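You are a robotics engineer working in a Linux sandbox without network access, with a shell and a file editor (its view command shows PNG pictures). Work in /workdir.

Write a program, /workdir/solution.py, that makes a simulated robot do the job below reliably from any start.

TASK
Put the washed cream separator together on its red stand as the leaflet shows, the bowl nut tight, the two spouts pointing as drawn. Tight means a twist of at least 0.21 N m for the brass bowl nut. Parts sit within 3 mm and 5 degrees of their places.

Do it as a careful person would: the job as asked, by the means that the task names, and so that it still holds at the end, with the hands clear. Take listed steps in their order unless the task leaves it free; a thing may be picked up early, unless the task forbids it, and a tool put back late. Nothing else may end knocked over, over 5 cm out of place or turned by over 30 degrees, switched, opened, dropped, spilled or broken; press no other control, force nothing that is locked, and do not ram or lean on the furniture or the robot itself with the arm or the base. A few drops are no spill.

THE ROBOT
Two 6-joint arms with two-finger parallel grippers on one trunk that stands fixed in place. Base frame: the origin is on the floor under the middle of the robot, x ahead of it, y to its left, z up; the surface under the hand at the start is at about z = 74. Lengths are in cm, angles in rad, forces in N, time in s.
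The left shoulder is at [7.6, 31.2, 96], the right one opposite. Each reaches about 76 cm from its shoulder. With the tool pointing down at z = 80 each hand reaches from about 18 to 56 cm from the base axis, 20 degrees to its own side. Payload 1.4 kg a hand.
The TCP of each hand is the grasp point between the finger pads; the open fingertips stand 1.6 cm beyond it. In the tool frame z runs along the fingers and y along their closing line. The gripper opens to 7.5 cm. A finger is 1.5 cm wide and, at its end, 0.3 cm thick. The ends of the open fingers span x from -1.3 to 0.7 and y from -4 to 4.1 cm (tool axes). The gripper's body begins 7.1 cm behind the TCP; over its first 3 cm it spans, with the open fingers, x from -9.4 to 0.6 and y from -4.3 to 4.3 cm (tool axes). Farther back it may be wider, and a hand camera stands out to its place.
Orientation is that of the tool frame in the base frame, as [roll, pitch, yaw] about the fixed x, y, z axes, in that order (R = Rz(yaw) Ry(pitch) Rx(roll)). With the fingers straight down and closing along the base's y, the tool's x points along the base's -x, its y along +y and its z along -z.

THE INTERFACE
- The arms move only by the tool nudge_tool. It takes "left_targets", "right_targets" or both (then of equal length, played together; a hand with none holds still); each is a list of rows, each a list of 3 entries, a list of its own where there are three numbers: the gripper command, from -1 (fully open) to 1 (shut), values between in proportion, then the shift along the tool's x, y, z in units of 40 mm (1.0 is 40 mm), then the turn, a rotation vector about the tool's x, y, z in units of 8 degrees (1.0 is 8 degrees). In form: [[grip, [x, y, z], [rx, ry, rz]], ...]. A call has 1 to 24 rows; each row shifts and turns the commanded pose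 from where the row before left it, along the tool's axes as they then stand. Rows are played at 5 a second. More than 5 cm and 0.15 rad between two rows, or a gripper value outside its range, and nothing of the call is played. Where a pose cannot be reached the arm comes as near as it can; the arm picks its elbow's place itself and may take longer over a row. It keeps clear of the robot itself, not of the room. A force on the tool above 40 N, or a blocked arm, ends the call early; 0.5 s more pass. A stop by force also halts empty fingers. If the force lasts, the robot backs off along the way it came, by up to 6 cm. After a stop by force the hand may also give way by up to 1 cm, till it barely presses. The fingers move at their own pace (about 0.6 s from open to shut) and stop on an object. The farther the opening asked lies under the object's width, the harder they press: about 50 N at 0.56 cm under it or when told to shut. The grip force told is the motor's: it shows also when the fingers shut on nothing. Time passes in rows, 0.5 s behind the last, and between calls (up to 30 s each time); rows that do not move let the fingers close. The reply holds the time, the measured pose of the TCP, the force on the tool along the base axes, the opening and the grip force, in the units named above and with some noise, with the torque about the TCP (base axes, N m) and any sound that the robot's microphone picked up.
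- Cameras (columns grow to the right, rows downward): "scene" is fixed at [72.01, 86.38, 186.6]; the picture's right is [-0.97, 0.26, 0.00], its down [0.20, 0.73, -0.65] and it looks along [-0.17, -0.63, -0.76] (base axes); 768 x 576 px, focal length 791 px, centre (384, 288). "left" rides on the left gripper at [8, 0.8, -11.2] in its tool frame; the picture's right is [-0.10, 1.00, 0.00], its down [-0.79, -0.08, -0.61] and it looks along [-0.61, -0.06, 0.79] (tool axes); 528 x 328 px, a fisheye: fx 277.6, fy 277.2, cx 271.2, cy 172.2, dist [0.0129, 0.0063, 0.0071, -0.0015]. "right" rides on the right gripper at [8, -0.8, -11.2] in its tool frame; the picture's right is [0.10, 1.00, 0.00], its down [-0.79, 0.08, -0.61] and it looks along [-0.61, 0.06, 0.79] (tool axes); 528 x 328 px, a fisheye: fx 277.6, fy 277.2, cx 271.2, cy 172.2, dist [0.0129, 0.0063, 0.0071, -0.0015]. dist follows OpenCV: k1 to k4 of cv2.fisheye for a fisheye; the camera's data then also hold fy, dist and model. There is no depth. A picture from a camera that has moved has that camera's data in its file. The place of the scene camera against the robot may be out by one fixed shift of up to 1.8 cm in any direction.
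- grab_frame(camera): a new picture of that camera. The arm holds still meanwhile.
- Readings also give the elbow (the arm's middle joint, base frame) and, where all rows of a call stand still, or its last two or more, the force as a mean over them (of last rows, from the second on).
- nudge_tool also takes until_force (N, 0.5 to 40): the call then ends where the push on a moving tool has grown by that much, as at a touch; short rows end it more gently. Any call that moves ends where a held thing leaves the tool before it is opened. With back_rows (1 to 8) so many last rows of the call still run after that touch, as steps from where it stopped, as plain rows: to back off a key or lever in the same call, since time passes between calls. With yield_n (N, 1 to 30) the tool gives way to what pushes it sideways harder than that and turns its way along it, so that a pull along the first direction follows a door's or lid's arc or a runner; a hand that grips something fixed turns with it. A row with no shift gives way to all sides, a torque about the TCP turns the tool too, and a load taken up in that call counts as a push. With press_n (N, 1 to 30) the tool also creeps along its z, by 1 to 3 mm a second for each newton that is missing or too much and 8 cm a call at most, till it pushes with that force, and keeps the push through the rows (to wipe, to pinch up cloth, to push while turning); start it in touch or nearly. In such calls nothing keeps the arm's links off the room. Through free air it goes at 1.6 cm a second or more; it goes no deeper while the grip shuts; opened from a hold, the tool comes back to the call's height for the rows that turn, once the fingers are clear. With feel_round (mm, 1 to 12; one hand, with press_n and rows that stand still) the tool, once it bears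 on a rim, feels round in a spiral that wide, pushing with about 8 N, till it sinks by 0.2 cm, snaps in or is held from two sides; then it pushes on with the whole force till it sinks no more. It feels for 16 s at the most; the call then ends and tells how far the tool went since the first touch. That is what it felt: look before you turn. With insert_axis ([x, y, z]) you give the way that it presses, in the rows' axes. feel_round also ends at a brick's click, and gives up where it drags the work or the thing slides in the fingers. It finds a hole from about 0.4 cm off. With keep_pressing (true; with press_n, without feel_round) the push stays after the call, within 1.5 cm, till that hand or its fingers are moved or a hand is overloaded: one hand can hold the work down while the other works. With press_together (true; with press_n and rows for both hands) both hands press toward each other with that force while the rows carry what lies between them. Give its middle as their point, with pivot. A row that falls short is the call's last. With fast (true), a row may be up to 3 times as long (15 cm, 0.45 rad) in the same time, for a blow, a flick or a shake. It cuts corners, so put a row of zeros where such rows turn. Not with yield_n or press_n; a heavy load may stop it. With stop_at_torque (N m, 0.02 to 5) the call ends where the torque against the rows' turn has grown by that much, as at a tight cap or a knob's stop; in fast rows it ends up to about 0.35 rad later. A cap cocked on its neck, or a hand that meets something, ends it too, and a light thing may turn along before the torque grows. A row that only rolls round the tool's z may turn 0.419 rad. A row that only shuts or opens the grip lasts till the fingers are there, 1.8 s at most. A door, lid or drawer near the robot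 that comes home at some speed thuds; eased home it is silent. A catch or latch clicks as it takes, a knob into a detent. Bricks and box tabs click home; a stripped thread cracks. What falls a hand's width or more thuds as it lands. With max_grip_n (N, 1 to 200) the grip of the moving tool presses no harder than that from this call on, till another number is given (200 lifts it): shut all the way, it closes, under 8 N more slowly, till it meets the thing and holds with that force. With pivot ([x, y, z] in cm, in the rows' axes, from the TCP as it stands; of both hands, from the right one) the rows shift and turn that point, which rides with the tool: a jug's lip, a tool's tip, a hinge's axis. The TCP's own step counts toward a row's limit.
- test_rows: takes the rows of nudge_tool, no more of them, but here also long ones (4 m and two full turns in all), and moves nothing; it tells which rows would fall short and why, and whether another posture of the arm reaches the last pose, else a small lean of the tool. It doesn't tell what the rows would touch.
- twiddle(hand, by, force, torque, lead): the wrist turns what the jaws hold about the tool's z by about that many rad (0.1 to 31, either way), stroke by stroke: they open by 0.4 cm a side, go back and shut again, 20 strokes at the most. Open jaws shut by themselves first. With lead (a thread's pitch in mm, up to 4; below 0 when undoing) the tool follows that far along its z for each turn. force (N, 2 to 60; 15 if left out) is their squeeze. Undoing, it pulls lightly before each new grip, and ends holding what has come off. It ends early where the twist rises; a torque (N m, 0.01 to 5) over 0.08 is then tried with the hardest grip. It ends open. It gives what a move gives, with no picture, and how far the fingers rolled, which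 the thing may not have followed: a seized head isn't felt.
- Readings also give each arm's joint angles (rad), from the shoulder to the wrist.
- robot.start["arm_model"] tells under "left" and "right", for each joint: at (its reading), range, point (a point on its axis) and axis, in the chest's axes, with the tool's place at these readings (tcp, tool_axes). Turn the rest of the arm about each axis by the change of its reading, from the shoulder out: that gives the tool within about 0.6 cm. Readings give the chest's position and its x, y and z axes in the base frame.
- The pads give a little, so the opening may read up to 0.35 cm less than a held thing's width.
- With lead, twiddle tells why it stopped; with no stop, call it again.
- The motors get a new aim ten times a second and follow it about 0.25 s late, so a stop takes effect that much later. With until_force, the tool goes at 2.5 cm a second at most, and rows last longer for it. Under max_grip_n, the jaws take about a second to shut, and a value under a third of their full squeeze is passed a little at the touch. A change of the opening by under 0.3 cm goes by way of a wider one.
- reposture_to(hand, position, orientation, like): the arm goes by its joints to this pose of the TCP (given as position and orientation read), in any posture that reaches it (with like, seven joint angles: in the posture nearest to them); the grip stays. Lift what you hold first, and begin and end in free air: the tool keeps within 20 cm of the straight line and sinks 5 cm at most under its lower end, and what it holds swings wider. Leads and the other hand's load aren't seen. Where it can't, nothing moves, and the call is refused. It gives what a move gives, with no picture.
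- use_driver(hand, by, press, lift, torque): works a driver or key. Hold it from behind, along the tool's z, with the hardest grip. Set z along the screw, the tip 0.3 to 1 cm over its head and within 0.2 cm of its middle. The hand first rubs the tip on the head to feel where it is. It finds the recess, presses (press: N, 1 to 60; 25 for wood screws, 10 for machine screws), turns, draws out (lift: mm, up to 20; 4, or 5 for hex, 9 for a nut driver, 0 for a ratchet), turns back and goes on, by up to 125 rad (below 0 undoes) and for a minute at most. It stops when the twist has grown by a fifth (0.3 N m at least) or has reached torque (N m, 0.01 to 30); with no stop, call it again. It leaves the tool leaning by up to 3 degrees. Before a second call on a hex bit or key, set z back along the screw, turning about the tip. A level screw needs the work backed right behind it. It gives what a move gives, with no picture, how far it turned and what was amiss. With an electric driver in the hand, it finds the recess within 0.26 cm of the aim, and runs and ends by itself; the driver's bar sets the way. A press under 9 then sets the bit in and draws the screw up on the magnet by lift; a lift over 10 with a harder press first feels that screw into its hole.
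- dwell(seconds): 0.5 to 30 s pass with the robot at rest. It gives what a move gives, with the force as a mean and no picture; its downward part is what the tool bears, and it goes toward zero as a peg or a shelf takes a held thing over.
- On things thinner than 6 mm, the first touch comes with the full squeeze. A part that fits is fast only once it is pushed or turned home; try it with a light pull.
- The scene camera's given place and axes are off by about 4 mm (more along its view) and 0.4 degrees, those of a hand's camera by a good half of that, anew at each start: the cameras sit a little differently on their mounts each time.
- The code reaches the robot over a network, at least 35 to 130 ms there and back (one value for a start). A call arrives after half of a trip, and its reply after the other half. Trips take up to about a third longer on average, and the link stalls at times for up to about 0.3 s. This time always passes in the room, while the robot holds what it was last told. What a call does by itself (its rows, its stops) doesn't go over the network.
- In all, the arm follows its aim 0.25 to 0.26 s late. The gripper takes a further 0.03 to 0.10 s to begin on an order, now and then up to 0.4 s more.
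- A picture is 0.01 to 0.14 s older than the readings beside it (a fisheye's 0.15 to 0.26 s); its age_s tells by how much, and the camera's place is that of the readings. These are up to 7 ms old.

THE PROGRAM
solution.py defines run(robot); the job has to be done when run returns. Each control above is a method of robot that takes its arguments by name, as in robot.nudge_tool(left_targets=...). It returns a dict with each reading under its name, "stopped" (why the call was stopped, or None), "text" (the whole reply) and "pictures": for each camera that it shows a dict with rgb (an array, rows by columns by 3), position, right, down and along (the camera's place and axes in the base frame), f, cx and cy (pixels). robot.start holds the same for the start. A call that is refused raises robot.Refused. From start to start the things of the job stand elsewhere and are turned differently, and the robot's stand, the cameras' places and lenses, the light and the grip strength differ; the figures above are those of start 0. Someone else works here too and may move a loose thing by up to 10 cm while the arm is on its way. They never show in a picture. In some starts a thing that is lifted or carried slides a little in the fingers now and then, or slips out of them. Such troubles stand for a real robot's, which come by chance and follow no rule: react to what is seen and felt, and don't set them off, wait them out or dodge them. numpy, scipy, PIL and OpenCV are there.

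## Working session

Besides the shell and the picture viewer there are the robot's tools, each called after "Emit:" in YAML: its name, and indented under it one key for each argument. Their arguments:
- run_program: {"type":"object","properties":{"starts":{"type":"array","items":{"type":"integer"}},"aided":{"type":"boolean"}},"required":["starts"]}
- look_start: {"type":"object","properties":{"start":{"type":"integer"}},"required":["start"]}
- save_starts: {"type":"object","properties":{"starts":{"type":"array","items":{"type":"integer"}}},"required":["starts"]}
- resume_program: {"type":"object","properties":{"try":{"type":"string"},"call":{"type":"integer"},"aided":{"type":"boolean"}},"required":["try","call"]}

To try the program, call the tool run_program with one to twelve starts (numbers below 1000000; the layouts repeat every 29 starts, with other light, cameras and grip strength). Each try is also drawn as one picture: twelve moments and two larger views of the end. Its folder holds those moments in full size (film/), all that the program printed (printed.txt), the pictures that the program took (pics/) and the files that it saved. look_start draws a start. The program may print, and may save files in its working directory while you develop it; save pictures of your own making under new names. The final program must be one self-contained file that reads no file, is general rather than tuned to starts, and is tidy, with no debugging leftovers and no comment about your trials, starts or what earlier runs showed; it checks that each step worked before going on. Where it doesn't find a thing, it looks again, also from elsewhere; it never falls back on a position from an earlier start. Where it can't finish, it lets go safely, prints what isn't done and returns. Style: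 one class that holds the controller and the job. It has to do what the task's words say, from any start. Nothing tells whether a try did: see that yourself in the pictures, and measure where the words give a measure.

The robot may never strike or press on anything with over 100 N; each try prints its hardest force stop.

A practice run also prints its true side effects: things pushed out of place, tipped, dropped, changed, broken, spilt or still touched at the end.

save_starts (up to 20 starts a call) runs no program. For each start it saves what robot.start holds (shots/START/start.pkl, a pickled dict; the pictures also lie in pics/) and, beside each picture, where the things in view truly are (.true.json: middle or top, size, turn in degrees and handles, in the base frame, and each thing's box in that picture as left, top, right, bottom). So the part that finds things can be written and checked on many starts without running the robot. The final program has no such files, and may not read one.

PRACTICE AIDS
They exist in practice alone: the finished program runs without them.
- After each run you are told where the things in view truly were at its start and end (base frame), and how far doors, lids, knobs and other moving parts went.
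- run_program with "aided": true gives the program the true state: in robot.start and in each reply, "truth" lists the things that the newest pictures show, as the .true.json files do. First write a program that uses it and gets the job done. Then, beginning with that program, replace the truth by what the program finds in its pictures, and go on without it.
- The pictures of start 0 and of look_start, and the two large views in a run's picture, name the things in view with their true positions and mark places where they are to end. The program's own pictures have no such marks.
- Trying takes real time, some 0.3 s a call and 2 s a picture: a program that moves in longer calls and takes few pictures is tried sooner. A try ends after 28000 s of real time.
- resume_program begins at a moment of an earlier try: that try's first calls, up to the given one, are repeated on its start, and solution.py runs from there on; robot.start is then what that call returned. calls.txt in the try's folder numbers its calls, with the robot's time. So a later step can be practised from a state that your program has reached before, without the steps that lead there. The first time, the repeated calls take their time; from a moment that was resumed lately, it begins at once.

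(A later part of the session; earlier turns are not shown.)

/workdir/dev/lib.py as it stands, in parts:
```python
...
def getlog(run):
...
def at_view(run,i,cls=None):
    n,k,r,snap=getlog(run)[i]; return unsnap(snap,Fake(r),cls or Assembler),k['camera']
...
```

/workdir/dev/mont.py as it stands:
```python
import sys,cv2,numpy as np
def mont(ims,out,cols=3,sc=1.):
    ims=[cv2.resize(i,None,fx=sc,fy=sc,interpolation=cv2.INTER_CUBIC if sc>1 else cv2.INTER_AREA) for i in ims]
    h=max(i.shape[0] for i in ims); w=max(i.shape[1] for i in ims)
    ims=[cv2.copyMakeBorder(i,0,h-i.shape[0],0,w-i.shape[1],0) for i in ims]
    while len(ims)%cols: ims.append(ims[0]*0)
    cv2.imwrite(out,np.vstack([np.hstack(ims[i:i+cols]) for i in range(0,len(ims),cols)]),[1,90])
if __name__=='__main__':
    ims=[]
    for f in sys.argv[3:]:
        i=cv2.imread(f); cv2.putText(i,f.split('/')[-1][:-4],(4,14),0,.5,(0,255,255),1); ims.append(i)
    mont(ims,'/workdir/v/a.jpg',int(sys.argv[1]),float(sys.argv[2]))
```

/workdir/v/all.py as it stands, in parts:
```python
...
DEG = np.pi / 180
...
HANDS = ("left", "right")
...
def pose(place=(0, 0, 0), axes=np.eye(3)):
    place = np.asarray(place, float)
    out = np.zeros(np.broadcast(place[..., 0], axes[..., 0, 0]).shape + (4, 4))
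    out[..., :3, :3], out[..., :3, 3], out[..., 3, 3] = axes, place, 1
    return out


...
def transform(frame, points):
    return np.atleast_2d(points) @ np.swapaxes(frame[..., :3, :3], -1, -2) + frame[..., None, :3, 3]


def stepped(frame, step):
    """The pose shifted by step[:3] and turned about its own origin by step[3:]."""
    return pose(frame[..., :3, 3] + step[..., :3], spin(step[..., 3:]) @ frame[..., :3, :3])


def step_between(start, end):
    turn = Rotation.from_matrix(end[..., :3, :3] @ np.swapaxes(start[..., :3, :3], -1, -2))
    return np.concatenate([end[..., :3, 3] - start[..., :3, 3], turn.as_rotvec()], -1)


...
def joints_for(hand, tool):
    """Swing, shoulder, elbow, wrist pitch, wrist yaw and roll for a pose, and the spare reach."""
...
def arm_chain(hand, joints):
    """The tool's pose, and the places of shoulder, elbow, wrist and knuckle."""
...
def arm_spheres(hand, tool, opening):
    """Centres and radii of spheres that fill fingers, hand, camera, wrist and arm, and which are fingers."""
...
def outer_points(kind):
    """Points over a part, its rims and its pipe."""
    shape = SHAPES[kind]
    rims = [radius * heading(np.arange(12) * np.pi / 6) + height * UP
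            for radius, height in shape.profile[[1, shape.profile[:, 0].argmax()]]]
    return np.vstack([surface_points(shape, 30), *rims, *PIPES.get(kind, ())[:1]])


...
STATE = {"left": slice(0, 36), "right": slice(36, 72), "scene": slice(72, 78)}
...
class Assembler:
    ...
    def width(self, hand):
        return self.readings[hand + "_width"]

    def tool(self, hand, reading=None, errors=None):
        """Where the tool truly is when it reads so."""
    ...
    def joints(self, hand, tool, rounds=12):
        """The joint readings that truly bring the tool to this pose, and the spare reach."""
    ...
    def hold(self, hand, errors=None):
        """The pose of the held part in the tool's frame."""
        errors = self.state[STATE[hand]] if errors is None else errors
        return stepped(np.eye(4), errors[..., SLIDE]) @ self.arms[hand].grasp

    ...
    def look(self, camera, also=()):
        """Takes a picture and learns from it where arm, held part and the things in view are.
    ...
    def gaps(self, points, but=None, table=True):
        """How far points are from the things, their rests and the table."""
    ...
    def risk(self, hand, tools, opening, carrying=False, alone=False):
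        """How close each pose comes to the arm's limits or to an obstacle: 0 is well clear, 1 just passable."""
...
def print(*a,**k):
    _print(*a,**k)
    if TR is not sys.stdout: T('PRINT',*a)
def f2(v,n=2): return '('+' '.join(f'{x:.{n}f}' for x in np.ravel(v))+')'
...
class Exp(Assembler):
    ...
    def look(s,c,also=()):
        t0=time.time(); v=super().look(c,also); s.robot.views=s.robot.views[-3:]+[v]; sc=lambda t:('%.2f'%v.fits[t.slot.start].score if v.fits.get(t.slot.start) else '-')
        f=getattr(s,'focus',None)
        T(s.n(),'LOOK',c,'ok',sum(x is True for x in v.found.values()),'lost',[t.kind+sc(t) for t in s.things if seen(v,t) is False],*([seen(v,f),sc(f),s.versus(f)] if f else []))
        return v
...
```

```bash
cd /workdir/dev; cat > r1.py <<'E'
from lib import *
run,i=sys.argv[1],int(sys.argv[2]); h=sys.argv[3]
A,c=at_view(run,i); A.look(c); L=getlog(run)
n,k,r,_=L[i+1]; rows=k[h+'_targets']; print(len(rows),r['text'][-300:])
aim=A.arms[h].aim
arm=A.arms[h]
for row in rows:
    aim=aim@stepped(np.eye(4),np.r_[np.array(row[1])*4,np.array(row[2])*8*DEG])
    t=A.tool(h,aim); C,R,F=arm_spheres(h,t,A.width(h)); g=A.gaps(C)-R; j=g.argmin()
    s=''
    if arm.held:
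        P=transform(t@A.hold(h),outer_points(arm.held.kind)); s='load %.1f'%A.gaps(P).min()
    print(f2(t[:3,3],1),'gap %.1f'%g[j],j,len(g),f2(C[j],1),s,'risk %.2f'%A.risk(h,t[None],A.width(h),carrying=arm.held and True)[0],f2(A.joints(h,t)[0]))
E
python r1.py 027_start0 785 right; grep -n "^78[56]\|^77[67]" ../runs/027_start0/calls.txt | cut -c1-300
```

```text
17 th: 2.09
right_grip_force: 23.6
right_joint angles: [0.527, 0.225, 0.0, 1.127, 0.937, 1.56, 0.005]
right_elbow: [12.92, -26.03, 121.65]
right joints allow a turn about the tool's z of: [2.094, -2.094]
chest position: [0.02, 0.01, 96.02]
chest axes: [[1.0, 0.0, 0.0], [0.0, 1.0, 0.0], [0.0, 0.0, 1.0]]
(49.1 7.0 90.6) gap 1.9 74 100 (46.5 3.5 98.2) load 3.2 risk 0.72 (0.82 0.77 0.94 0.75 -0.45 0.54)
(49.1 7.0 93.3) gap 1.4 74 100 (46.5 3.5 100.8) load 5.9 risk 0.87 (0.82 0.76 0.85 0.85 -0.44 0.54)
(49.1 7.0 96.0) gap 1.1 77 100 (44.8 3.3 101.8) load 6.9 risk 0.93 (0.82 0.76 0.74 0.95 -0.44 0.54)
(49.1 7.0 98.6) gap 2.2 77 100 (44.8 3.3 104.5) load 6.4 risk 0.63 (0.81 0.78 0.60 1.08 -0.44 0.54)
(49.1 7.0 101.0) gap 3.5 98 100 (12.7 -23.1 103.3) load 5.9 risk 0.81 (0.81 0.82 0.42 1.21 -0.44 0.54)
(48.7 5.3 102.7) gap 3.0 18 100 (48.0 3.7 103.4) load 4.0 risk 0.53 (0.79 0.71 0.55 1.16 -0.41 0.48)
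(48.3 3.4 104.6) gap 2.3 0 100 (49.3 2.4 103.3) load 2.3 risk 0.34 (0.76 0.62 0.65 1.13 -0.36 0.41)
(47.9 1.4 106.5) gap 3.2 0 100 (49.0 0.5 105.2) load 0.8 risk 0.94 (0.73 0.53 0.71 1.13 -0.31 0.35)
(47.5 -0.5 108.4) gap 4.5 89 100 (42.6 -0.6 127.6) load -0.2 risk 1.29 (0.69 0.46 0.74 1.14 -0.25 0.28)
(47.1 -2.4 110.4) gap 4.5 89 100 (42.3 -3.1 129.5) load 1.7 risk 0.58 (0.65 0.41 0.75 1.17 -0.19 0.21)
(46.7 -4.4 112.3) gap 4.5 89 100 (42.0 -5.6 131.5) load 4.0 risk 0.14 (0.61 0.36 0.73 1.21 -0.13 0.15)
(46.3 -6.3 114.2) gap 4.5 89 100 (41.8 -8.1 133.4) load 6.5 risk 0.22 (0.56 0.33 0.70 1.27 -0.06 0.08)
(45.9 -8.2 116.1) gap 4.5 89 100 (41.6 -10.7 135.3) load 9.0 risk 0.36 (0.51 0.32 0.63 1.34 0.01 0.01)
(45.9 -8.2 113.1) gap 4.5 89 100 (41.6 -10.7 132.3) load 7.6 risk 0.00 (0.51 0.24 0.88 1.17 0.00 0.01)
(45.9 -8.2 113.1) gap 4.5 89 100 (41.6 -10.7 132.3) load 7.6 risk 0.00 (0.51 0.24 0.88 1.17 0.00 0.01)
(45.9 -8.2 113.1) gap 4.5 89 100 (41.6 -10.7 132.3) load 7.6 risk 0.00 (0.51 0.24 0.88 1.17 0.00 0.01)
(45.9 -8.2 113.1) gap 4.5 89 100 (41.6 -10.7 132.3) load 7.6 risk 0.00 (0.51 0.24 0.88 1.17 0.00 0.01)
776:776 1426.5 s nudge_tool
777:777 1432.2 s nudge_tool
785:785 1441.3 s grab_frame
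786:786 1446.7 s nudge_tool
```

```bash
cd /workdir; sed -n '488,512p;543,552p;740,796p' runs/027_start0/trace.txt | cut -c1-330
```

```text
STEP nut t 676
PLAN nut left cost 1.68 tilt 52 askew -90 floor 0.4 (-0.8 -0.0 1.8) 0.6s
    route risk 0.05 legs 2 top 100 0.5s
377   r travel (17.0 -53.6 100.0) miss (0.51 0.05 -0.22) (0.2 0.2 0.4) F(-1 4 -3) Tz-0.03/-0.02 w7.49 g0.0 
    route risk 1.73 legs 2 top 100 0.9s
379   l travel (20.6 -7.7 78.7) miss (-0.46 -12.18 -19.47) (-1.7 2.7 -15.4) F(-1 2 0) Tz-0.07/0.0 w4.42 g0.1 left hand out of reach, approached as far as the arm can: row 8 (row 8: joint 4 at its end (1 is at the shoulder); short by 0.5 cm and 0.035 rad)
    route risk 1.73 legs 2 top 98 1.0s
380   l travel (20.6 -7.7 78.7) miss (0.45 -11.67 -19.32) (-1.6 2.8 -13.1) F(-3 2 -3) Tz0.0/-0.04 w4.42 g0.1 left hand out of reach, approached as far as the arm can: row 1 (row 1: joint 4 at its end (1 is at the shoulder); short by 0.7 cm and 0.052 rad)
    route risk 1.73 legs 2 top 98 0.8s
381   l travel (20.6 -7.7 78.7) miss (0.79 -11.45 -19.22) (-1.3 2.8 -12.1) F(1 -1 0) Tz0.0/-0.02 w4.42 g0.0 left hand out of reach, approached as far as the arm can: row 1 (row 1: joint 4 at its end (1 is at the shoulder); short by 1.4 cm and 0.105 rad)
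PRINT Trying again: the left arm stopped on its way.
PLAN nut left cost 2.08 tilt 52 askew -90 floor 0.4 (-0.8 -0.0 1.8) 0.5s
    route risk 1.72 legs 2 top 98 0.4s
382   l travel (20.6 -7.7 78.7) miss (1.08 -11.24 -19.05) (-0.9 2.3 -11.1) F(1 0 2) Tz-0.02/-0.05 w4.42 g0.1 left hand out of reach, approached as far as the arm can: row 1 (row 1: joint 4 at its end (1 is at the shoulder); short by 1.3 cm and 0.087 rad)
    route risk 1.69 legs 2 top 98 0.3s
383   l travel (20.6 -7.7 78.7) miss (1.45 -11.08 -19.02) (-0.9 2.3 -10.3) F(-3 1 0) Tz0.02/0.0 w4.42 g0.0 left hand out of reach, approached as far as the arm can: row 1 (row 1: joint 4 at its end (1 is at the shoulder); short by 1.1 cm and 0.087 rad)
    route risk 1.69 legs 2 top 98 0.3s
384   l travel (20.6 -7.7 78.7) miss (1.72 -10.85 -18.99) (-0.5 2.4 -9.4) F(-0 2 -0) Tz-0.05/0.0 w4.42 g0.0 left hand out of reach, approached as far as the arm can: row 1 (row 1: joint 4 at its end (1 is at the shoulder); short by 1.0 cm and 0.087 rad)
PRINT Trying again: the left arm stopped on its way.
PLAN nut left cost 2.48 tilt 52 askew -90 floor 0.4 (-0.8 -0.0 1.8) 0.4s
    route risk 1.68 legs 2 top 98 0.3s
385   l travel (20.6 -7.7 78.7) miss (1.99 -10.75 -18.81) (-0.5 2.4 -8.7) F(3 -2 1) Tz-0.03/-0.03 w4.42 g0.1 left hand out of reach, approached as far as the arm can: row 1 (row 1: joint 4 at its end (1 is at the shoulder); short by 0.9 cm and 0.07 rad)
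    route risk 1.65 legs 2 top 97 0.3s
386   l travel (20.6 -7.7 78.7) miss (2.30 -10.59 -18.62) (-0.5 2.1 -7.6) F(4 -1 0) Tz0.0/0.0 w4.42 g0.1 left hand out of reach, approached as far as the arm can: row 1 (row 1: joint 4 at its end (1 is at the shoulder); short by 0.7 cm and 0.07 rad)
    route risk 1.62 legs 2 top 97 0.3s
PLAN nut left cost 4.14 tilt 52 askew -90 floor 0.4 (-0.8 -0.0 1.8) 0.4s
399 LOOK scene ok 10 lost [] True 0.71 nut(19.81 -8.02 74.02) base(46.6 -7.0 81.8) t0 y-61.0
RELAY nut 10 cost 4.7 (37 -12 74) 7s
    route risk 1.51 legs 2 top 97 0.2s
400   l travel (20.6 -7.7 78.7) miss (3.88 -9.69 -17.66) (0.2 1.2 -2.7) F(4 -2 1) Tz0.0/0.0 w4.42 g0.1 left hand out of reach, approached as far as the arm can: row 1 (row 1: joint 4, 6 at its end (1 is at the shoulder); short by 0.2 cm and 0.052 rad)
    route risk 1.48 legs 3 top 96 0.5s
401   l travel (20.6 -7.7 78.7) miss (-0.57 0.30 -0.09) (0.4 1.5 -2.1) F(-2 2 2) Tz-0.01/0.02 w4.42 g0.0 
402 LOOK left ok 2 lost [] True 0.66 nut(19.80 -8.05 74.03) TRUE(0.20 0.45 -0.03) tilt0 yaw-129.0 base(46.6 -7.0 81.8) t0 y-61.0
403   l pick (20.6 -7.8 77.1) miss (-0.03 -0.09 -0.10) (-0.0 -0.1 -0.3) F(-3 4 1) Tz0.02/0.0 w4.42 g0.0 
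404   l pick (20.6 -7.8 75.8) miss (0.04 -0.14 0.01) (-0.1 -0.3 0.3) F(-2 1 1) Tz-0.02/0.01 w4.42 g0.1 
STEP white spout t 1133
PLAN white spout left cost 8.64 tilt 72 askew -9 floor 5.1 (-0.4 -5.6 6.1) 1.5s
585 LOOK scene ok 9 lost [] None - nut(46.42 -7.61 89.22) TRUE(0.28 0.61 -0.12) tilt0 yaw-37.0 base(46.7 -7.0 81.8) t0 y-64.0
    route risk 1.19 legs 3 top 99 0.5s
587   l travel (73.3 -2.3 83.6) miss (-0.18 -2.67 -2.59) (1.7 2.3 -3.1) F(-9 5 2) Tz0.05/0.0 w1.46 g0.1 
588 LOOK left ok 1 lost [] True 0.63 white spout(76.47 2.39 74.02) yaw97.5±0.5 TRUE(0.08 0.70 -0.02) tilt0 yaw99.0
    route risk 1.19 legs 2 top 84 0.4s
589   l travel (73.3 -2.3 83.6) miss (-0.17 -2.49 -2.46) (1.7 2.2 -3.2) F(-4 2 3) Tz0.03/0.01 w1.46 g0.0 
590 LOOK left ok 1 lost [] True 0.63 white spout(76.47 2.39 74.02) yaw97.5±0.5 TRUE(0.07 0.70 -0.02) tilt0 yaw99.0
    route risk 1.17 legs 1 top 84 0.1s
591   l travel (73.3 -2.3 83.6) miss (-0.21 -2.52 -2.43) (1.7 2.2 -3.2) F(-8 3 2) Tz0.04/0.01 w1.46 g0.1 
592 LOOK left ok 1 lost [] True 0.63 white spout(76.47 2.39 74.02) yaw97.5±0.5 TRUE(0.07 0.70 -0.02) tilt0 yaw99.0
593   l pick (73.3 -2.3 82.0) miss (0.70 -0.45 0.92) (0.2 0.6 -0.4) F(-4 2 5) Tz0.06/0.01 w1.46 g0.0 
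594   l settle (73.3 -2.3 82.0) miss (1.67 -0.46 2.91) (-1.5 -3.2 0.8) F(-3 2 6) Tz0.0/0.0 w1.46 g0.0 
595   l pick (73.3 -2.3 80.1) miss (1.55 -0.14 0.90) (-1.4 -2.9 0.8) F(-10 4 4) Tz-0.01/0.0 w1.46 g0.1 stopped in row 2 (left hand): the force on the tool changed by as much as was asked; the commanded pose now lies on the row's line, as far along as th
596   l open F(-10 3 4) Tz0.01/-0.03 w1.46 g0.0 
597   l pick (73.3 -2.3 83.6) miss (0.13 -0.02 0.43) (-0.7 -0.9 0.1) F(-5 3 1) Tz-0.06/0.0 w1.46 g0.0 
PRINT Trying again: the fingers missed the white spout.
PLAN white spout left cost 8.75 tilt 72 askew -29 floor 5.1 (-0.4 -5.6 6.1) 1.5s
598 LOOK scene ok 5 lost ['white spout0.20'] False 0.20 white spout(76.47 2.39 74.02) yaw97.5±0.5 TRUE(-2.15 -2.05 -0.02) tilt0 yaw111.0
    route risk 1.17 legs 3 top 87 0.8s
599   l travel (71.9 -0.9 83.6) miss (0.04 -0.15 0.47) (-0.4 -0.8 -0.4) F(-7 3 1) Tz0.05/-0.01 w1.46 g0.1 
600 LOOK left ok 1 lost ['white spout0.15'] False 0.15 white spout(76.36 2.41 74.02) yaw97.5±0.5 TRUE(-2.04 -2.07 -0.02) tilt0 yaw111.0
601 LOOK scene ok 8 lost ['white spout0.21'] False 0.21 white spout(76.36 2.41 74.02) yaw97.5±0.5 TRUE(-2.04 -2.07 -0.02) tilt0 yaw111.0
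PRINT Trying again: the white spout is not where it was.
    route risk 1.10 legs 3 top 101 1.1s
602   l travel (28.8 8.8 101.0) miss (-0.15 0.17 -0.44) (-0.3 -1.1 0.3) F(-2 2 -3) Tz-0.05/0.02 w1.46 g0.0 
603 LOOK left ok 8 lost [] None - white spout(76.37 2.40 74.02) yaw97.5±0.5 TRUE(-2.05 -2.06 -0.02) tilt0 yaw111.0
    route risk 0.00 legs 1 top 101 0.1s
604   l travel (17.4 5.5 101.0) miss (-0.20 0.25 -0.48) (-0.2 -0.9 0.1) F(0 -2 1) Tz0.0/0.03 w1.46 g0.1 
605 LOOK left ok 7 lost [] None - white spout(76.37 2.40 74.02) yaw97.5±0.5 TRUE(-2.05 -2.06 -0.02) tilt0 yaw111.0
    route risk 0.70 legs 1 top 101 0.2s
606   l travel (25.8 11.6 101.0) miss (-0.33 -0.16 -0.51) (-0.4 -1.2 0.1) F(-2 1 -2) Tz-0.01/0.01 w1.46 g0.0 
607 LOOK left ok 3 lost [] None - white spout(76.38 2.40 74.02) yaw97.5±0.5 TRUE(-2.06 -2.06 -0.02) tilt0 yaw111.0
    route risk 0.70 legs 1 top 101 0.3s
608   l travel (33.0 28.6 101.0) miss (-0.15 -0.16 -0.25) (-1.0 -1.4 -0.0) F(1 -0 1) Tz-0.03/-0.03 w1.46 g0.0 
609 LOOK left ok 5 lost [] None - white spout(76.38 2.40 74.02) yaw97.5±0.5 TRUE(-2.06 -2.06 -0.02) tilt0 yaw111.0
    route risk 0.19 legs 1 top 101 0.1s
610   l travel (17.0 53.6 100.0) miss (-0.18 -0.05 -0.95) (-0.7 -1.0 0.2) F(-1 -2 -2) Tz-0.01/0.01 w7.48 g0.1 
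    route risk 0.08 legs 1 top 101 0.1s
611   r travel (29.6 -16.9 101.0) miss (-0.01 -0.01 -0.16) (0.3 -0.1 -1.0) F(3 1 3) Tz-0.03/-0.02 w7.49 g0.2 
612 LOOK right ok 6 lost [] None - white spout(76.41 2.40 74.02) yaw97.5±0.5 TRUE(-2.09 -2.06 -0.02) tilt0 yaw111.0
    route risk 0.00 legs 1 top 101 0.1s
613   r travel (17.8 -5.7 101.0) miss (0.04 0.32 -0.24) (-0.1 0.5 -1.0) F(-1 -3 -2) Tz0.01/0.02 w7.49 g0.1 
614 LOOK right ok 6 lost [] None - white spout(76.41 2.40 74.02) yaw97.5±0.5 TRUE(-2.09 -2.06 -0.02) tilt0 yaw111.0
    route risk 0.56 legs 1 top 101 0.2s
615   r travel (29.6 -16.9 101.0) miss (0.02 0.16 0.00) (-0.3 0.6 -1.6) F(-3 -2 -1) Tz0.03/0.0 w7.49 g0.0 
616 LOOK right ok 6 lost [] None - white spout(76.42 2.41 74.02) yaw97.5±0.5 TRUE(-2.10 -2.07 -0.02) tilt0 yaw111.0
    route risk 0.56 legs 1 top 101 0.1s
617   r travel (32.5 -35.2 101.0) miss (-0.18 0.21 -0.02) (0.6 0.1 -1.2) F(3 -0 1) Tz0.0/0.0 w7.49 g0.1 
618 LOOK right ok 7 lost [] None - white spout(76.43 2.41 74.02) yaw97.5±0.5 TRUE(-2.11 -2.08 -0.02) tilt0 yaw111.0
    route risk 0.04 legs 1 top 101 0.1s
619   r travel (17.0 -53.6 100.0) miss (-0.90 0.64 -0.26) (0.4 0.6 -1.4) F(-2 4 -2) Tz0.04/-0.03 w7.49 g0.0 
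620 LOOK scene ok 10 lost [] None - white spout(76.43 2.41 74.02) yaw97.5±0.5 TRUE(-2.11 -2.07 -0.02) tilt0 yaw111.0
PLAN white spout right cost 0.95 tilt 68 askew 27 floor 5.1 (-0.4 5.6 6.2) 1.0s
    route risk 0.83 legs 2 top 100 0.8s
622   r travel (69.6 2.8 83.7) miss (0.23 -0.42 -0.53) (0.1 0.9 -1.2) F(-3 -2 1) Tz0.02/-0.02 w1.48 g0.0 
```

```bash
cd /workdir; grep -h "route risk" runs/027_*/trace.txt | awk '{print int($3*10)/10}' | sort -n | uniq -c
```

```text
    205 0
     99 0.1
     68 0.2
     41 0.3
     96 0.4
     86 0.5
     37 0.6
     42 0.7
     42 0.8
     49 0.9
     23 1
     17 1.1
     12 1.2
     20 1.3
      7 1.4
     15 1.5
     12 1.6
      4 1.7
```

```bash
cd /workdir; n=$(grep -n "STEP chamber" runs/027_start6/trace.txt | cut -d: -f1); tail -n +$n runs/027_start6/trace.txt | head -70 | cut -c1-340; grep -n "PLAN chamber\|RELAY" runs/027_start6/trace.txt | head
```

```text
STEP chamber t 1184
PLAN chamber right cost 16.39 tilt 60 askew -16 floor 1.7 (-1.4 -5.6 2.9) 2.2s
671 LOOK scene ok 6 lost [] True 0.62 yellow spout(58.00 8.01 86.99) yaw-89.1±0.5 TRUE(0.05 0.14 0.01) tilt0 yaw-89.0
RELAY chamber 10 cost 17.0 (39 -4 74) 17s
    route risk 1.65 legs 3 top 97 0.7s
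673   r travel (73.1 -3.3 80.8) miss (1.29 0.41 2.88) (1.2 -2.9 -0.8) F(0 1 -0) Tz-0.01/0.03 w2.05 g0.2 
674 LOOK right ok 3 lost [] True 0.49 chamber(73.64 2.65 74.01) TRUE(-0.14 -0.25 -0.01) tilt0
    route risk 1.57 legs 3 top 81 0.6s
675   r travel (73.2 -3.1 80.8) miss (1.53 0.45 2.62) (1.1 -2.9 -0.7) F(2 1 0) Tz0.01/0.02 w2.05 g0.1 
676 LOOK right ok 3 lost [] True 0.31 chamber(73.68 2.78 74.01) TRUE(-1.98 -2.48 -0.01) tilt0
    route risk 1.52 legs 3 top 81 0.6s
677   r travel (73.3 -2.9 80.8) miss (1.41 0.35 1.57) (0.9 -2.4 -0.7) F(1 1 -2) Tz0.02/0.01 w2.05 g0.1 
678 LOOK right ok 2 lost [] True 0.52 chamber(73.63 2.63 74.01) TRUE(-2.23 -2.93 -0.01) tilt0
679   r pick (73.2 -3.1 79.2) miss (1.63 0.76 2.48) (1.4 -3.5 -0.2) F(-0 1 2) Tz-0.01/0.01 w2.05 g0.0 
680   r settle (73.2 -3.1 79.2) miss (1.46 0.72 2.69) (1.6 -2.7 0.2) F(1 0 -2) Tz-0.04/0.01 w2.05 g0.1 
681   r settle (73.2 -3.1 79.2) miss (1.52 0.73 2.42) (1.6 -2.9 0.3) F(-0 0 1) Tz-0.07/-0.01 w2.05 g0.1 
682   r settle (73.2 -3.1 79.2) miss (1.66 0.79 2.85) (1.4 -3.5 0.2) F(-0 0 1) Tz0.0/0.04 w2.05 g0.0 
683   r settle (73.2 -3.1 79.2) miss (1.51 0.80 2.46) (1.2 -3.2 0.1) F(-0 -0 0) Tz-0.01/0.0 w2.05 g0.1 
684   r pick (73.2 -3.1 76.9) miss (0.86 0.25 0.04) (0.1 -0.4 -0.1) F(3 2 1) Tz0.03/0.0 w2.05 g0.0 stopped in row 13 (right hand): the force on the tool changed by as much as was asked; the commanded pose now lies on the row's line, as far along as 
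685   r open F(4 2 1) Tz0.02/0.02 w2.05 g0.0 
686   r pick (73.2 -3.1 80.8) miss (1.86 0.81 3.34) (1.9 -4.3 -0.1) F(-0 -0 -2) Tz0.02/0.03 w2.05 g0.0 
PRINT Trying again: the fingers missed the chamber.
PLAN chamber right cost 15.14 tilt 60 askew -16 floor 1.7 (-1.4 -5.6 2.9) 1.0s
687 LOOK scene ok 4 lost [] None - chamber(73.63 2.63 74.01) TRUE(-2.63 -4.33 -0.01) tilt0
RELAY chamber 10 cost 16.7 (39 -4 74) 14s
    route risk 1.58 legs 3 top 81 0.7s
688   r travel (73.2 -3.1 80.8) miss (1.83 0.82 3.20) (1.8 -4.1 0.3) F(-1 -0 -2) Tz-0.01/-0.01 w2.05 g0.0 
689 LOOK right ok 1 lost ['chamber0.27'] False 0.27 chamber(73.63 2.63 74.01) TRUE(-2.63 -4.33 -0.01) tilt0
690 LOOK scene ok 4 lost [] None - chamber(73.63 2.63 74.01) TRUE(-2.63 -4.33 -0.01) tilt0
PRINT Trying again: the chamber is not where it was.
PLAN chamber right cost 0.79 tilt 58 askew 36 floor 1.7 (-0.5 5.6 3.0) 0.4s
    route risk 1.59 legs 2 top 81 1.0s
691   r travel (65.9 0.9 80.9) miss (-0.22 0.06 1.05) (1.2 -2.5 0.3) F(26 8 -2) Tz0.0/0.04 w2.05 g0.1 
692 LOOK right ok 3 lost [] True 0.65 chamber(71.03 -1.44 74.02) TRUE(-0.03 -0.26 -0.02) tilt0
693   r pick (65.9 1.0 79.3) miss (-0.23 -0.08 -0.49) (0.8 -1.6 -0.9) F(32 10 3) Tz-0.08/0.0 w2.05 g0.0 
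694   r settle (65.9 1.0 79.3) miss (-0.27 -0.13 0.31) (0.4 -1.3 -1.2) F(33 9 3) Tz-0.06/0.0 w2.05 g0.1 
695   r settle (65.9 1.0 79.3) miss (-0.27 -0.13 0.31) (0.4 -1.3 -1.2) F(33 9 2) Tz-0.07/-0.01 w2.05 g0.0 
696   r settle (65.9 1.0 79.3) miss (-0.27 -0.13 0.32) (0.4 -1.3 -1.2) F(32 10 2) Tz-0.04/0.02 w2.05 g0.1 
697   r settle (65.9 1.0 79.3) miss (-0.39 -0.11 -0.31) (0.9 -0.9 -0.7) F(26 8 -2) Tz0.02/-0.01 w2.05 g0.1 
698   r pick (65.9 1.0 77.0) miss (-0.40 -0.11 -2.60) (0.9 -0.9 -0.7) F(27 9 -1) Tz0.01/0.01 w2.05 g0.0 
699   r settle (65.9 1.0 77.0) miss (-0.40 -0.11 -2.62) (1.0 -0.9 -0.6) F(26 8 -0) Tz0.0/-0.02 w2.05 g0.1 
700   r settle (65.9 1.0 77.0) miss (-1.22 -0.46 0.72) (-1.1 1.4 -1.0) F(0 0 1) Tz-0.12/0.01 w2.05 g0.0 stopped in row 5 (right hand): the force on the tool passed its limit at 40 N (the readings are from after the stop); the commanded pose is now the me
701   r shut F(22 7 5) Tz0.0/0.01 w0.6 g53.9 
702   r pick (67.0 1.4 78.7) miss (-0.00 -0.08 2.46) (-0.0 0.0 0.0) F(8 2 1) Tz0.01/0.0 w0.6 g53.8 stopped in row 2 (right hand): the force on the tool passed its limit at 40 N (the readings are from after the stop); the commanded pose is now the me
703 LOOK right ok 2 lost [] True 0.38 chamber(71.91 -1.59 73.93) lean2.6 TRUE(-0.31 -0.21 -0.03) tilt2
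704 LOOK scene ok 7 lost [] True 0.54 chamber(71.90 -1.59 73.94) lean2.2 TRUE(-0.30 -0.21 -0.04) tilt2
    route risk 1.41 legs 3 top 99 0.9s
705   r travel (54.8 12.8 95.6) miss (-12.19 11.44 19.13) (2.1 0.3 -23.8) F(6 2 1) Tz-0.06/0.02 w0.6 g53.6 right hand out of reach, approached as far as the arm can: row 1 (row 1: joint 3 at its end (1 is at the shoulder); short by 1.8 cm and 0.0 rad) stopped in row 2 (right hand): the force on the tool passed its limit at 40 N (the readi
PRINT Trying again: the right arm stopped on its way.
706 LOOK right ok 2 lost [] True 0.43 chamber(71.89 -1.66 74.08) lean2.0 TRUE(-0.29 -0.14 -0.18) tilt2
707 LOOK scene ok 7 lost [] True 0.56 chamber(71.87 -1.67 74.07) lean1.9 TRUE(-0.27 -0.13 -0.17) tilt2
708 LOOK scene ok 7 lost [] True 0.55 chamber(71.86 -1.66 74.07) lean1.9 TRUE(-0.26 -0.14 -0.17) tilt2
    route risk 1.47 legs 3 top 95 0.7s
709   r travel (48.5 -33.6 79.5) miss (-18.37 -34.84 2.98) (1.9 -0.5 -73.5) F(33 10 -3) Tz-0.02/-0.02 w0.59 g53.5 right hand out of reach, approached as far as the arm can: row 1 (row 1: joint 3 at its end (1 is at the shoulder); short by 1.1 cm and 0.0 rad)
    route risk 1.50 legs 3 top 95 1.3s
710   r travel (48.5 -33.6 79.5) miss (-18.26 -34.82 1.57) (1.8 -1.2 -73.7) F(-2 -0 -4) Tz-0.04/0.01 w0.59 g53.8 right hand out of reach, approached as far as the arm can: row 1 (row 1: joint 3 at its end (1 is at the shoulder); short by 1.1 cm and 0.0 rad)
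    route risk 1.42 legs 3 top 95 0.9s
711   r travel (48.5 -33.6 79.5) miss (-18.05 -34.63 1.29) (1.4 -1.9 -73.7) F(10 3 -4) Tz-0.02/0.04 w0.59 g54.0 right hand out of reach, approached as far as the arm can: row 1 (row 1: joint 3 at its end (1 is at the shoulder); short by 1.7 cm and 0.0 rad)
PRINT Trying again: the right arm stopped on its way.
712 LOOK right ok 3 lost [] True 0.58 chamber(71.17 -1.95 75.74) lean2.1 TRUE(-0.07 -0.15 -0.14) tilt1
713 LOOK scene ok 6 lost [] True 0.56 chamber(71.17 -1.96 75.74) lean1.8 TRUE(-0.07 -0.14 -0.14) tilt1
714 LOOK scene ok 6 lost [] True 0.56 chamber(71.17 -1.97 75.73) lean1.7 TRUE(-0.07 -0.13 -0.13) tilt1
    route risk 1.45 legs 3 top 94 1.0s
715   r travel (47.6 -18.5 79.5) miss (-18.99 -19.51 -0.18) (1.2 -1.2 -53.5) F(8 3 -1) Tz-0.03/-0.01 w0.59 g53.8 right hand out of reach, approached as far as the arm can: row 1 (row 1: joint 3 at its end (1 is at the shoulder); short by 1.2 cm and 0.0 rad)
    route risk 1.38 legs 3 top 95 0.9s
716   r travel (47.6 -18.5 79.5) miss (-18.97 -19.39 -1.32) (1.3 -1.5 -53.5) F(-8 -2 -3) Tz-0.05/0.0 w0.59 g54.2 right hand out of reach, approached as far as the arm can: row 1 (row 1: joint 3 at its end (1 is at the shoulder); short by 1.2 cm and 0.0 rad)
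    route risk 1.35 legs 3 top 96 0.8s
717   r travel (47.6 -18.5 79.5) miss (-18.53 -19.20 -1.37) (1.3 -2.6 -53.5) F(24 8 -1) Tz-0.02/0.01 w0.59 g54.0 right hand out of reach, approached as far as the arm can: row 1 (row 1: joint 3 at its end (1 is at the shoulder); short by 0.8 cm and 0.0 rad)
PRINT Trying again: the right arm stopped on its way.
718 LOOK right ok 3 lost [] True 0.65 chamber(70.68 -2.30 78.38) lean1.9 TRUE(0.02 -0.20 -0.38) tilt2
45:PLAN chamber left cost 14.65 tilt 52 askew -8 floor 1.7 (-2.5 5.3 3.1) 6.8s
47:RELAY chamber 3 cost 10.4 (50 -20 74) 18s
809:PLAN chamber right cost 16.39 tilt 60 askew -16 floor 1.7 (-1.4 -5.6 2.9) 2.2s
811:RELAY chamber 10 cost 17.0 (39 -4 74) 17s
830:PLAN chamber right cost 15.14 tilt 60 askew -16 floor 1.7 (-1.4 -5.6 2.9) 1.0s
832:RELAY chamber 10 cost 16.7 (39 -4 74) 14s
838:PLAN chamber right cost 0.79 tilt 58 askew 36 floor 1.7 (-0.5 5.6 3.0) 0.4s
```

View /workdir/runs/027_start6/film.png

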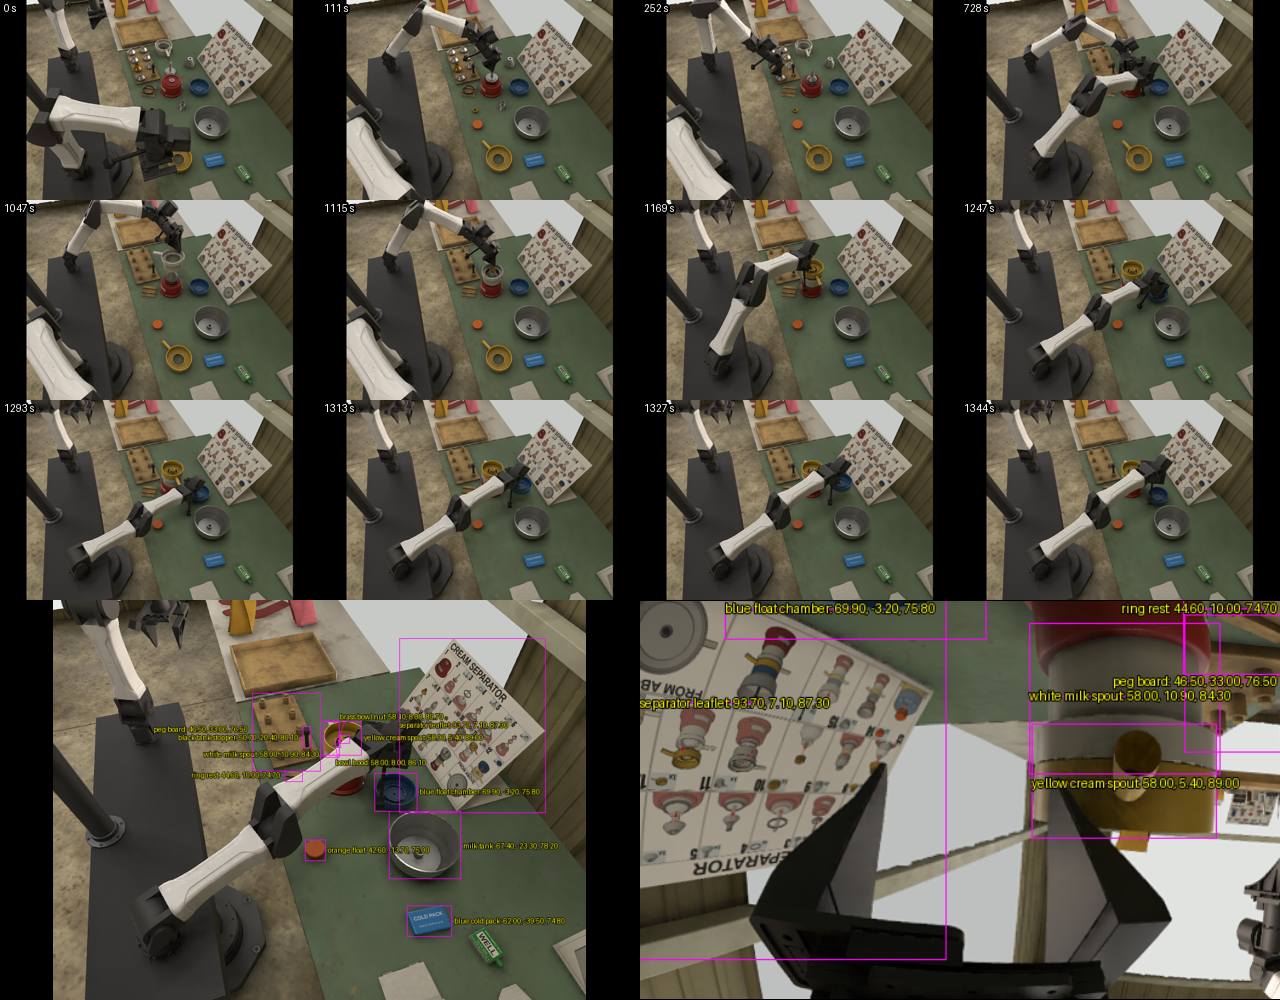

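```bash
cd /workdir/dev; cat > r2.py <<'E'
from lib import *
run,h=sys.argv[1],sys.argv[2]; L=getlog(run)
for i in range(int(sys.argv[3]),int(sys.argv[4])):
    n,k,r,_=L[i]
    if n!='nudge_tool': continue
    R=pose(r[h+'_position'],Rotation.from_euler('xyz',r[h+'_orientation']).as_matrix())
    print(i,len(k.get(h+'_targets',[])),f2(r[h+'_joint angles']),f2(r[h+'_position'],1),'spare %.2f'%joints_for(h,R)[1],f2(r[h+'_wrist_force'],0),(r['stopped'] or '')[:50], 'OUT' if 'out of reach' in r['text'] else '')
E
python r2.py 027_start6 right 671 745; python - <<'E'
from lib import *
A,c=at_view('027_start6',674); print(A.state[STATE['right']]); print(A.state[STATE['left']])
E
```

```text
672 24 (0.41 1.51 0.00 0.37 0.29 1.73 0.09) (71.8 -3.9 78.5) spare 0.09 (6 2 -2)  
673 7 (0.41 1.55 0.00 0.30 0.31 1.73 0.09) (71.9 -3.8 78.1) spare 0.01 (0 1 -0)  
675 17 (0.41 1.53 0.00 0.35 0.28 1.73 0.10) (72.0 -4.1 78.2) spare 0.08 (2 1 0)  
677 17 (0.41 1.56 0.00 0.28 0.31 1.73 0.10) (72.2 -3.9 78.6) spare 0.00 (1 1 -2)  
679 13 (0.40 1.60 0.00 0.25 0.33 1.73 0.10) (72.0 -4.3 76.9) spare -0.03 (-0 1 2)  
680 16 (0.41 1.62 0.00 0.24 0.31 1.75 0.10) (72.1 -4.3 76.6) spare -0.00 (1 0 -2)  
681 16 (0.41 1.61 0.00 0.25 0.31 1.74 0.10) (72.1 -4.3 76.9) spare -0.04 (-0 0 1)  
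682 16 (0.40 1.62 0.00 0.24 0.32 1.74 0.10) (72.0 -4.4 76.5) spare -0.03 (-0 0 1)  
683 17 (0.40 1.61 0.00 0.24 0.32 1.74 0.10) (72.1 -4.4 76.8) spare 0.00 (-0 -0 0)  
684 13 (0.41 1.67 0.00 0.16 0.29 1.74 0.10) (72.7 -3.9 77.0) spare 0.02 (3 2 1) stopped in row 13 (right hand): the force on the t 
685 1 (0.41 1.67 0.00 0.16 0.29 1.74 0.10) (72.7 -3.9 77.0) spare 0.03 (4 2 1)  
686 14 (0.40 1.60 0.00 0.22 0.37 1.74 0.10) (71.7 -4.4 77.5) spare 0.01 (-0 -0 -2)  
688 19 (0.41 1.61 0.00 0.20 0.38 1.74 0.10) (71.8 -4.4 77.7) spare 0.01 (-1 -0 -2)  
691 17 (0.35 1.63 0.00 0.04 0.64 0.97 -0.44) (66.3 0.4 80.2) spare 0.24 (26 8 -2)  
693 2 (0.35 1.63 0.00 0.04 0.63 0.95 -0.46) (66.3 0.5 80.3) spare 0.22 (32 10 3)  
694 3 (0.35 1.65 0.00 0.04 0.61 0.94 -0.46) (66.4 0.5 79.5) spare 0.26 (33 9 3)  
695 2 (0.35 1.65 0.00 0.04 0.61 0.94 -0.46) (66.4 0.5 79.5) spare 0.26 (33 9 2)  
696 2 (0.35 1.65 0.00 0.04 0.61 0.94 -0.46) (66.4 0.5 79.5) spare 0.26 (32 10 2)  
697 2 (0.35 1.64 0.00 0.04 0.62 0.96 -0.46) (66.5 0.5 80.1) spare 0.27 (26 8 -2)  
698 6 (0.35 1.64 0.00 0.04 0.62 0.96 -0.46) (66.5 0.5 80.1) spare 0.26 (27 9 -1)  
699 7 (0.35 1.64 0.00 0.04 0.62 0.96 -0.46) (66.5 0.5 80.1) spare 0.28 (26 8 -0)  
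700 7 (0.35 1.70 0.00 0.07 0.46 0.94 -0.45) (67.3 0.9 76.8) spare 0.18 (0 0 1) stopped in row 5 (right hand): the force on the to 
701 2 (0.34 1.71 0.00 0.05 0.48 0.94 -0.45) (67.2 0.8 76.7) spare 0.20 (22 7 5)  
702 7 (0.35 1.71 0.00 0.06 0.47 0.94 -0.45) (67.2 0.9 76.7) spare 0.18 (8 2 1) stopped in row 2 (right hand): the force on the to 
705 19 (0.34 1.71 0.00 0.06 0.47 0.93 -0.45) (67.2 0.8 76.8) spare 0.24 (6 2 1) stopped in row 2 (right hand): the force on the to OUT
709 24 (0.34 1.71 0.00 0.04 0.50 0.93 -0.45) (67.1 0.7 77.0) spare 0.26 (33 10 -3)  OUT
710 24 (0.34 1.67 0.00 0.05 0.54 0.93 -0.45) (66.9 0.7 78.4) spare 0.21 (-2 -0 -4)  OUT
711 24 (0.34 1.67 0.00 0.05 0.56 0.93 -0.45) (66.7 0.5 78.7) spare 0.25 (10 3 -4)  OUT
715 24 (0.34 1.64 0.00 0.05 0.59 0.93 -0.46) (66.8 0.4 80.2) spare 0.21 (8 3 -1)  OUT
716 24 (0.34 1.61 0.00 0.06 0.61 0.93 -0.46) (66.7 0.3 81.3) spare 0.15 (-8 -2 -3)  OUT
717 24 (0.34 1.61 0.00 0.04 0.65 0.93 -0.46) (66.3 0.1 81.3) spare 0.25 (24 8 -1)  OUT
721 23 (0.34 1.58 0.00 0.04 0.67 0.93 -0.46) (66.4 0.1 83.1) spare 0.23 (13 4 1)  OUT
722 24 (0.34 1.57 0.00 0.04 0.71 0.93 -0.46) (66.0 -0.1 83.5) spare 0.26 (21 7 -1)  OUT
723 24 (0.34 1.53 0.00 0.06 0.72 0.92 -0.47) (66.1 -0.1 85.4) spare 0.24 (-0 0 -4)  OUT
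727 24 (0.33 1.53 0.00 0.04 0.75 0.92 -0.47) (65.8 -0.3 85.5) spare 0.25 (24 7 4)  OUT
728 24 (0.34 1.51 0.00 0.05 0.75 0.92 -0.48) (65.8 -0.2 86.1) spare 0.23 (-5 0 -4)  OUT
729 24 (0.33 1.51 0.00 0.04 0.77 0.92 -0.48) (65.7 -0.4 86.4) spare 0.25 (-7 -1 -6)  OUT
733 24 (0.33 1.51 0.00 0.04 0.79 0.92 -0.48) (65.3 -0.5 86.5) spare 0.25 (17 5 -1)  OUT
734 24 (0.33 1.49 0.00 0.04 0.81 0.91 -0.48) (65.2 -0.7 87.1) spare 0.24 (17 6 -0)  OUT
735 24 (0.33 1.45 0.00 0.07 0.82 0.91 -0.50) (65.1 -0.8 88.5) spare 0.15 (7 2 2)  OUT
739 23 (0.33 1.46 0.00 0.04 0.83 0.91 -0.50) (65.1 -0.9 88.8) spare 0.25 (3 1 -0)  OUT
740 23 (0.33 1.46 0.00 0.04 0.85 0.91 -0.50) (64.8 -1.0 88.5) spare 0.21 (-3 0 -5)  OUT
741 24 (0.33 1.46 0.00 0.03 0.87 0.91 -0.50) (64.7 -1.1 88.6) spare 0.22 (19 5 2)  OUT
[ 0.01 -0.    0.01 -0.02 -0.04  0.03  0.    0.    0.    0.   -0.02  0.   -0.15  0.07 -0.12  0.   -0.02  0.    0.1  -0.13  0.03 -0.    0.   -0.01  0.   -0.2  -0.03 -0.    0.   -0.    0.07  0.1  -0.27  0.06 -0.04 -0.  ]
[ 0.01  0.01  0.01  0.06 -0.06 -0.01  0.    0.   -0.    0.01 -0.02  0.    1.66  0.43 -0.35  0.   -0.02  0.    0.35  0.17 -0.13 -0.   -0.01  0.01  0.    0.07  0.06  0.   -0.    0.    0.09  0.04 -0.05  0.    0.    0.01]
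```

```bash
cd /workdir/dev; cat > r3.py <<'E'
from lib import *
for s in sys.argv[1:]:
  L=getlog('027_start'+s); print(s,L[0][2].get('chest position'),[k for k in L[0][2] if 'chest' in k])
  for h in HANDS:
    E=[];D=[]
    for n,k,r,_ in L:
        if n!='nudge_tool' or h+'_targets' not in k: continue
        R=pose(r[h+'_position'],Rotation.from_euler('xyz',r[h+'_orientation']).as_matrix())
        q=np.array(r[h+'_joint angles']); q=np.r_[q[0],q[1],q[3],q[4],q[5]-np.pi/2,q[6]]
        j=joints_for(h,R)[0]; D.append(j-q)
        E.append(step_between(arm_chain(h,q)[0],R))
    E=np.array(E);D=np.array(D); print(' ',h,'pose diff',f2(E.mean(0)[:3]),f2(E.std(0)[:3]),f2(E.mean(0)[3:]/DEG,1),f2(E.std(0)[3:]/DEG,1),'joint',f2(np.median(D,0),3),f2(D.std(0),3))
E
python r3.py 6 0 21 26
```

```text
6 [0.02, 0.01, 96.01] ['chest position', 'chest axes']
  left pose diff (2.73 -32.38 4.76) (1.99 24.63 1.78) (3.2 -9.5 -36.7) (12.5 29.6 36.5) joint (-0.853 0.000 -0.241 0.241 0.000 0.035) (0.605 0.001 0.002 0.002 0.001 0.628)
  right pose diff (-2.60 16.66 4.20) (5.24 14.67 0.99) (33.7 13.9 59.5) (34.1 12.8 55.0) joint (0.000 0.000 -0.241 0.240 1.306 0.000) (0.001 0.063 0.129 0.066 1.166 0.001)
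0 [0.02, 0.01, 96.02] ['chest position', 'chest axes']
  left pose diff (0.36 -50.14 4.52) (7.62 31.51 2.19) (0.0 9.9 -45.9) (11.7 33.1 57.7) joint (-1.481 0.000 -0.241 0.241 0.000 -0.024) (0.844 0.001 0.001 0.001 0.001 1.254)
  right pose diff (1.55 2.56 4.55) (6.03 5.94 1.30) (6.1 0.9 -1.5) (20.0 14.6 18.5) joint (-0.000 0.000 -0.241 0.240 0.015 0.000) (0.001 0.001 0.002 0.002 0.542 0.001)
21 [-0.0, 0.01, 96.02] ['chest position', 'chest axes']
  left pose diff (2.52 -28.90 4.99) (1.72 26.45 1.11) (6.3 -1.5 -39.7) (8.4 3.1 52.7) joint (-0.860 0.001 -0.241 0.241 -0.000 0.217) (0.864 0.001 0.001 0.001 0.001 0.277)
  right pose diff (7.55 -2.31 4.42) (10.28 6.64 1.67) (-14.4 -18.0 -18.0) (24.3 30.9 32.0) joint (0.000 0.000 -0.241 0.241 0.049 0.000) (0.001 0.001 0.002 0.002 0.884 0.001)
26 [-0.01, -0.01, 95.99] ['chest position', 'chest axes']
  left pose diff (-0.35 -40.89 6.01) (0.62 51.18 0.04) (-2.3 0.1 -49.7) (1.5 0.1 102.8) joint (-2.210 0.001 -0.241 0.240 0.000 -0.118) (1.830 0.001 0.002 0.002 0.001 0.048)
  right pose diff (1.82 0.76 4.95) (2.35 5.50 2.30) (4.1 -0.1 -0.1) (21.0 1.7 2.6) joint (-0.000 0.001 -0.241 0.240 -0.020 0.000) (0.001 0.001 0.001 0.001 0.371 0.001)
```

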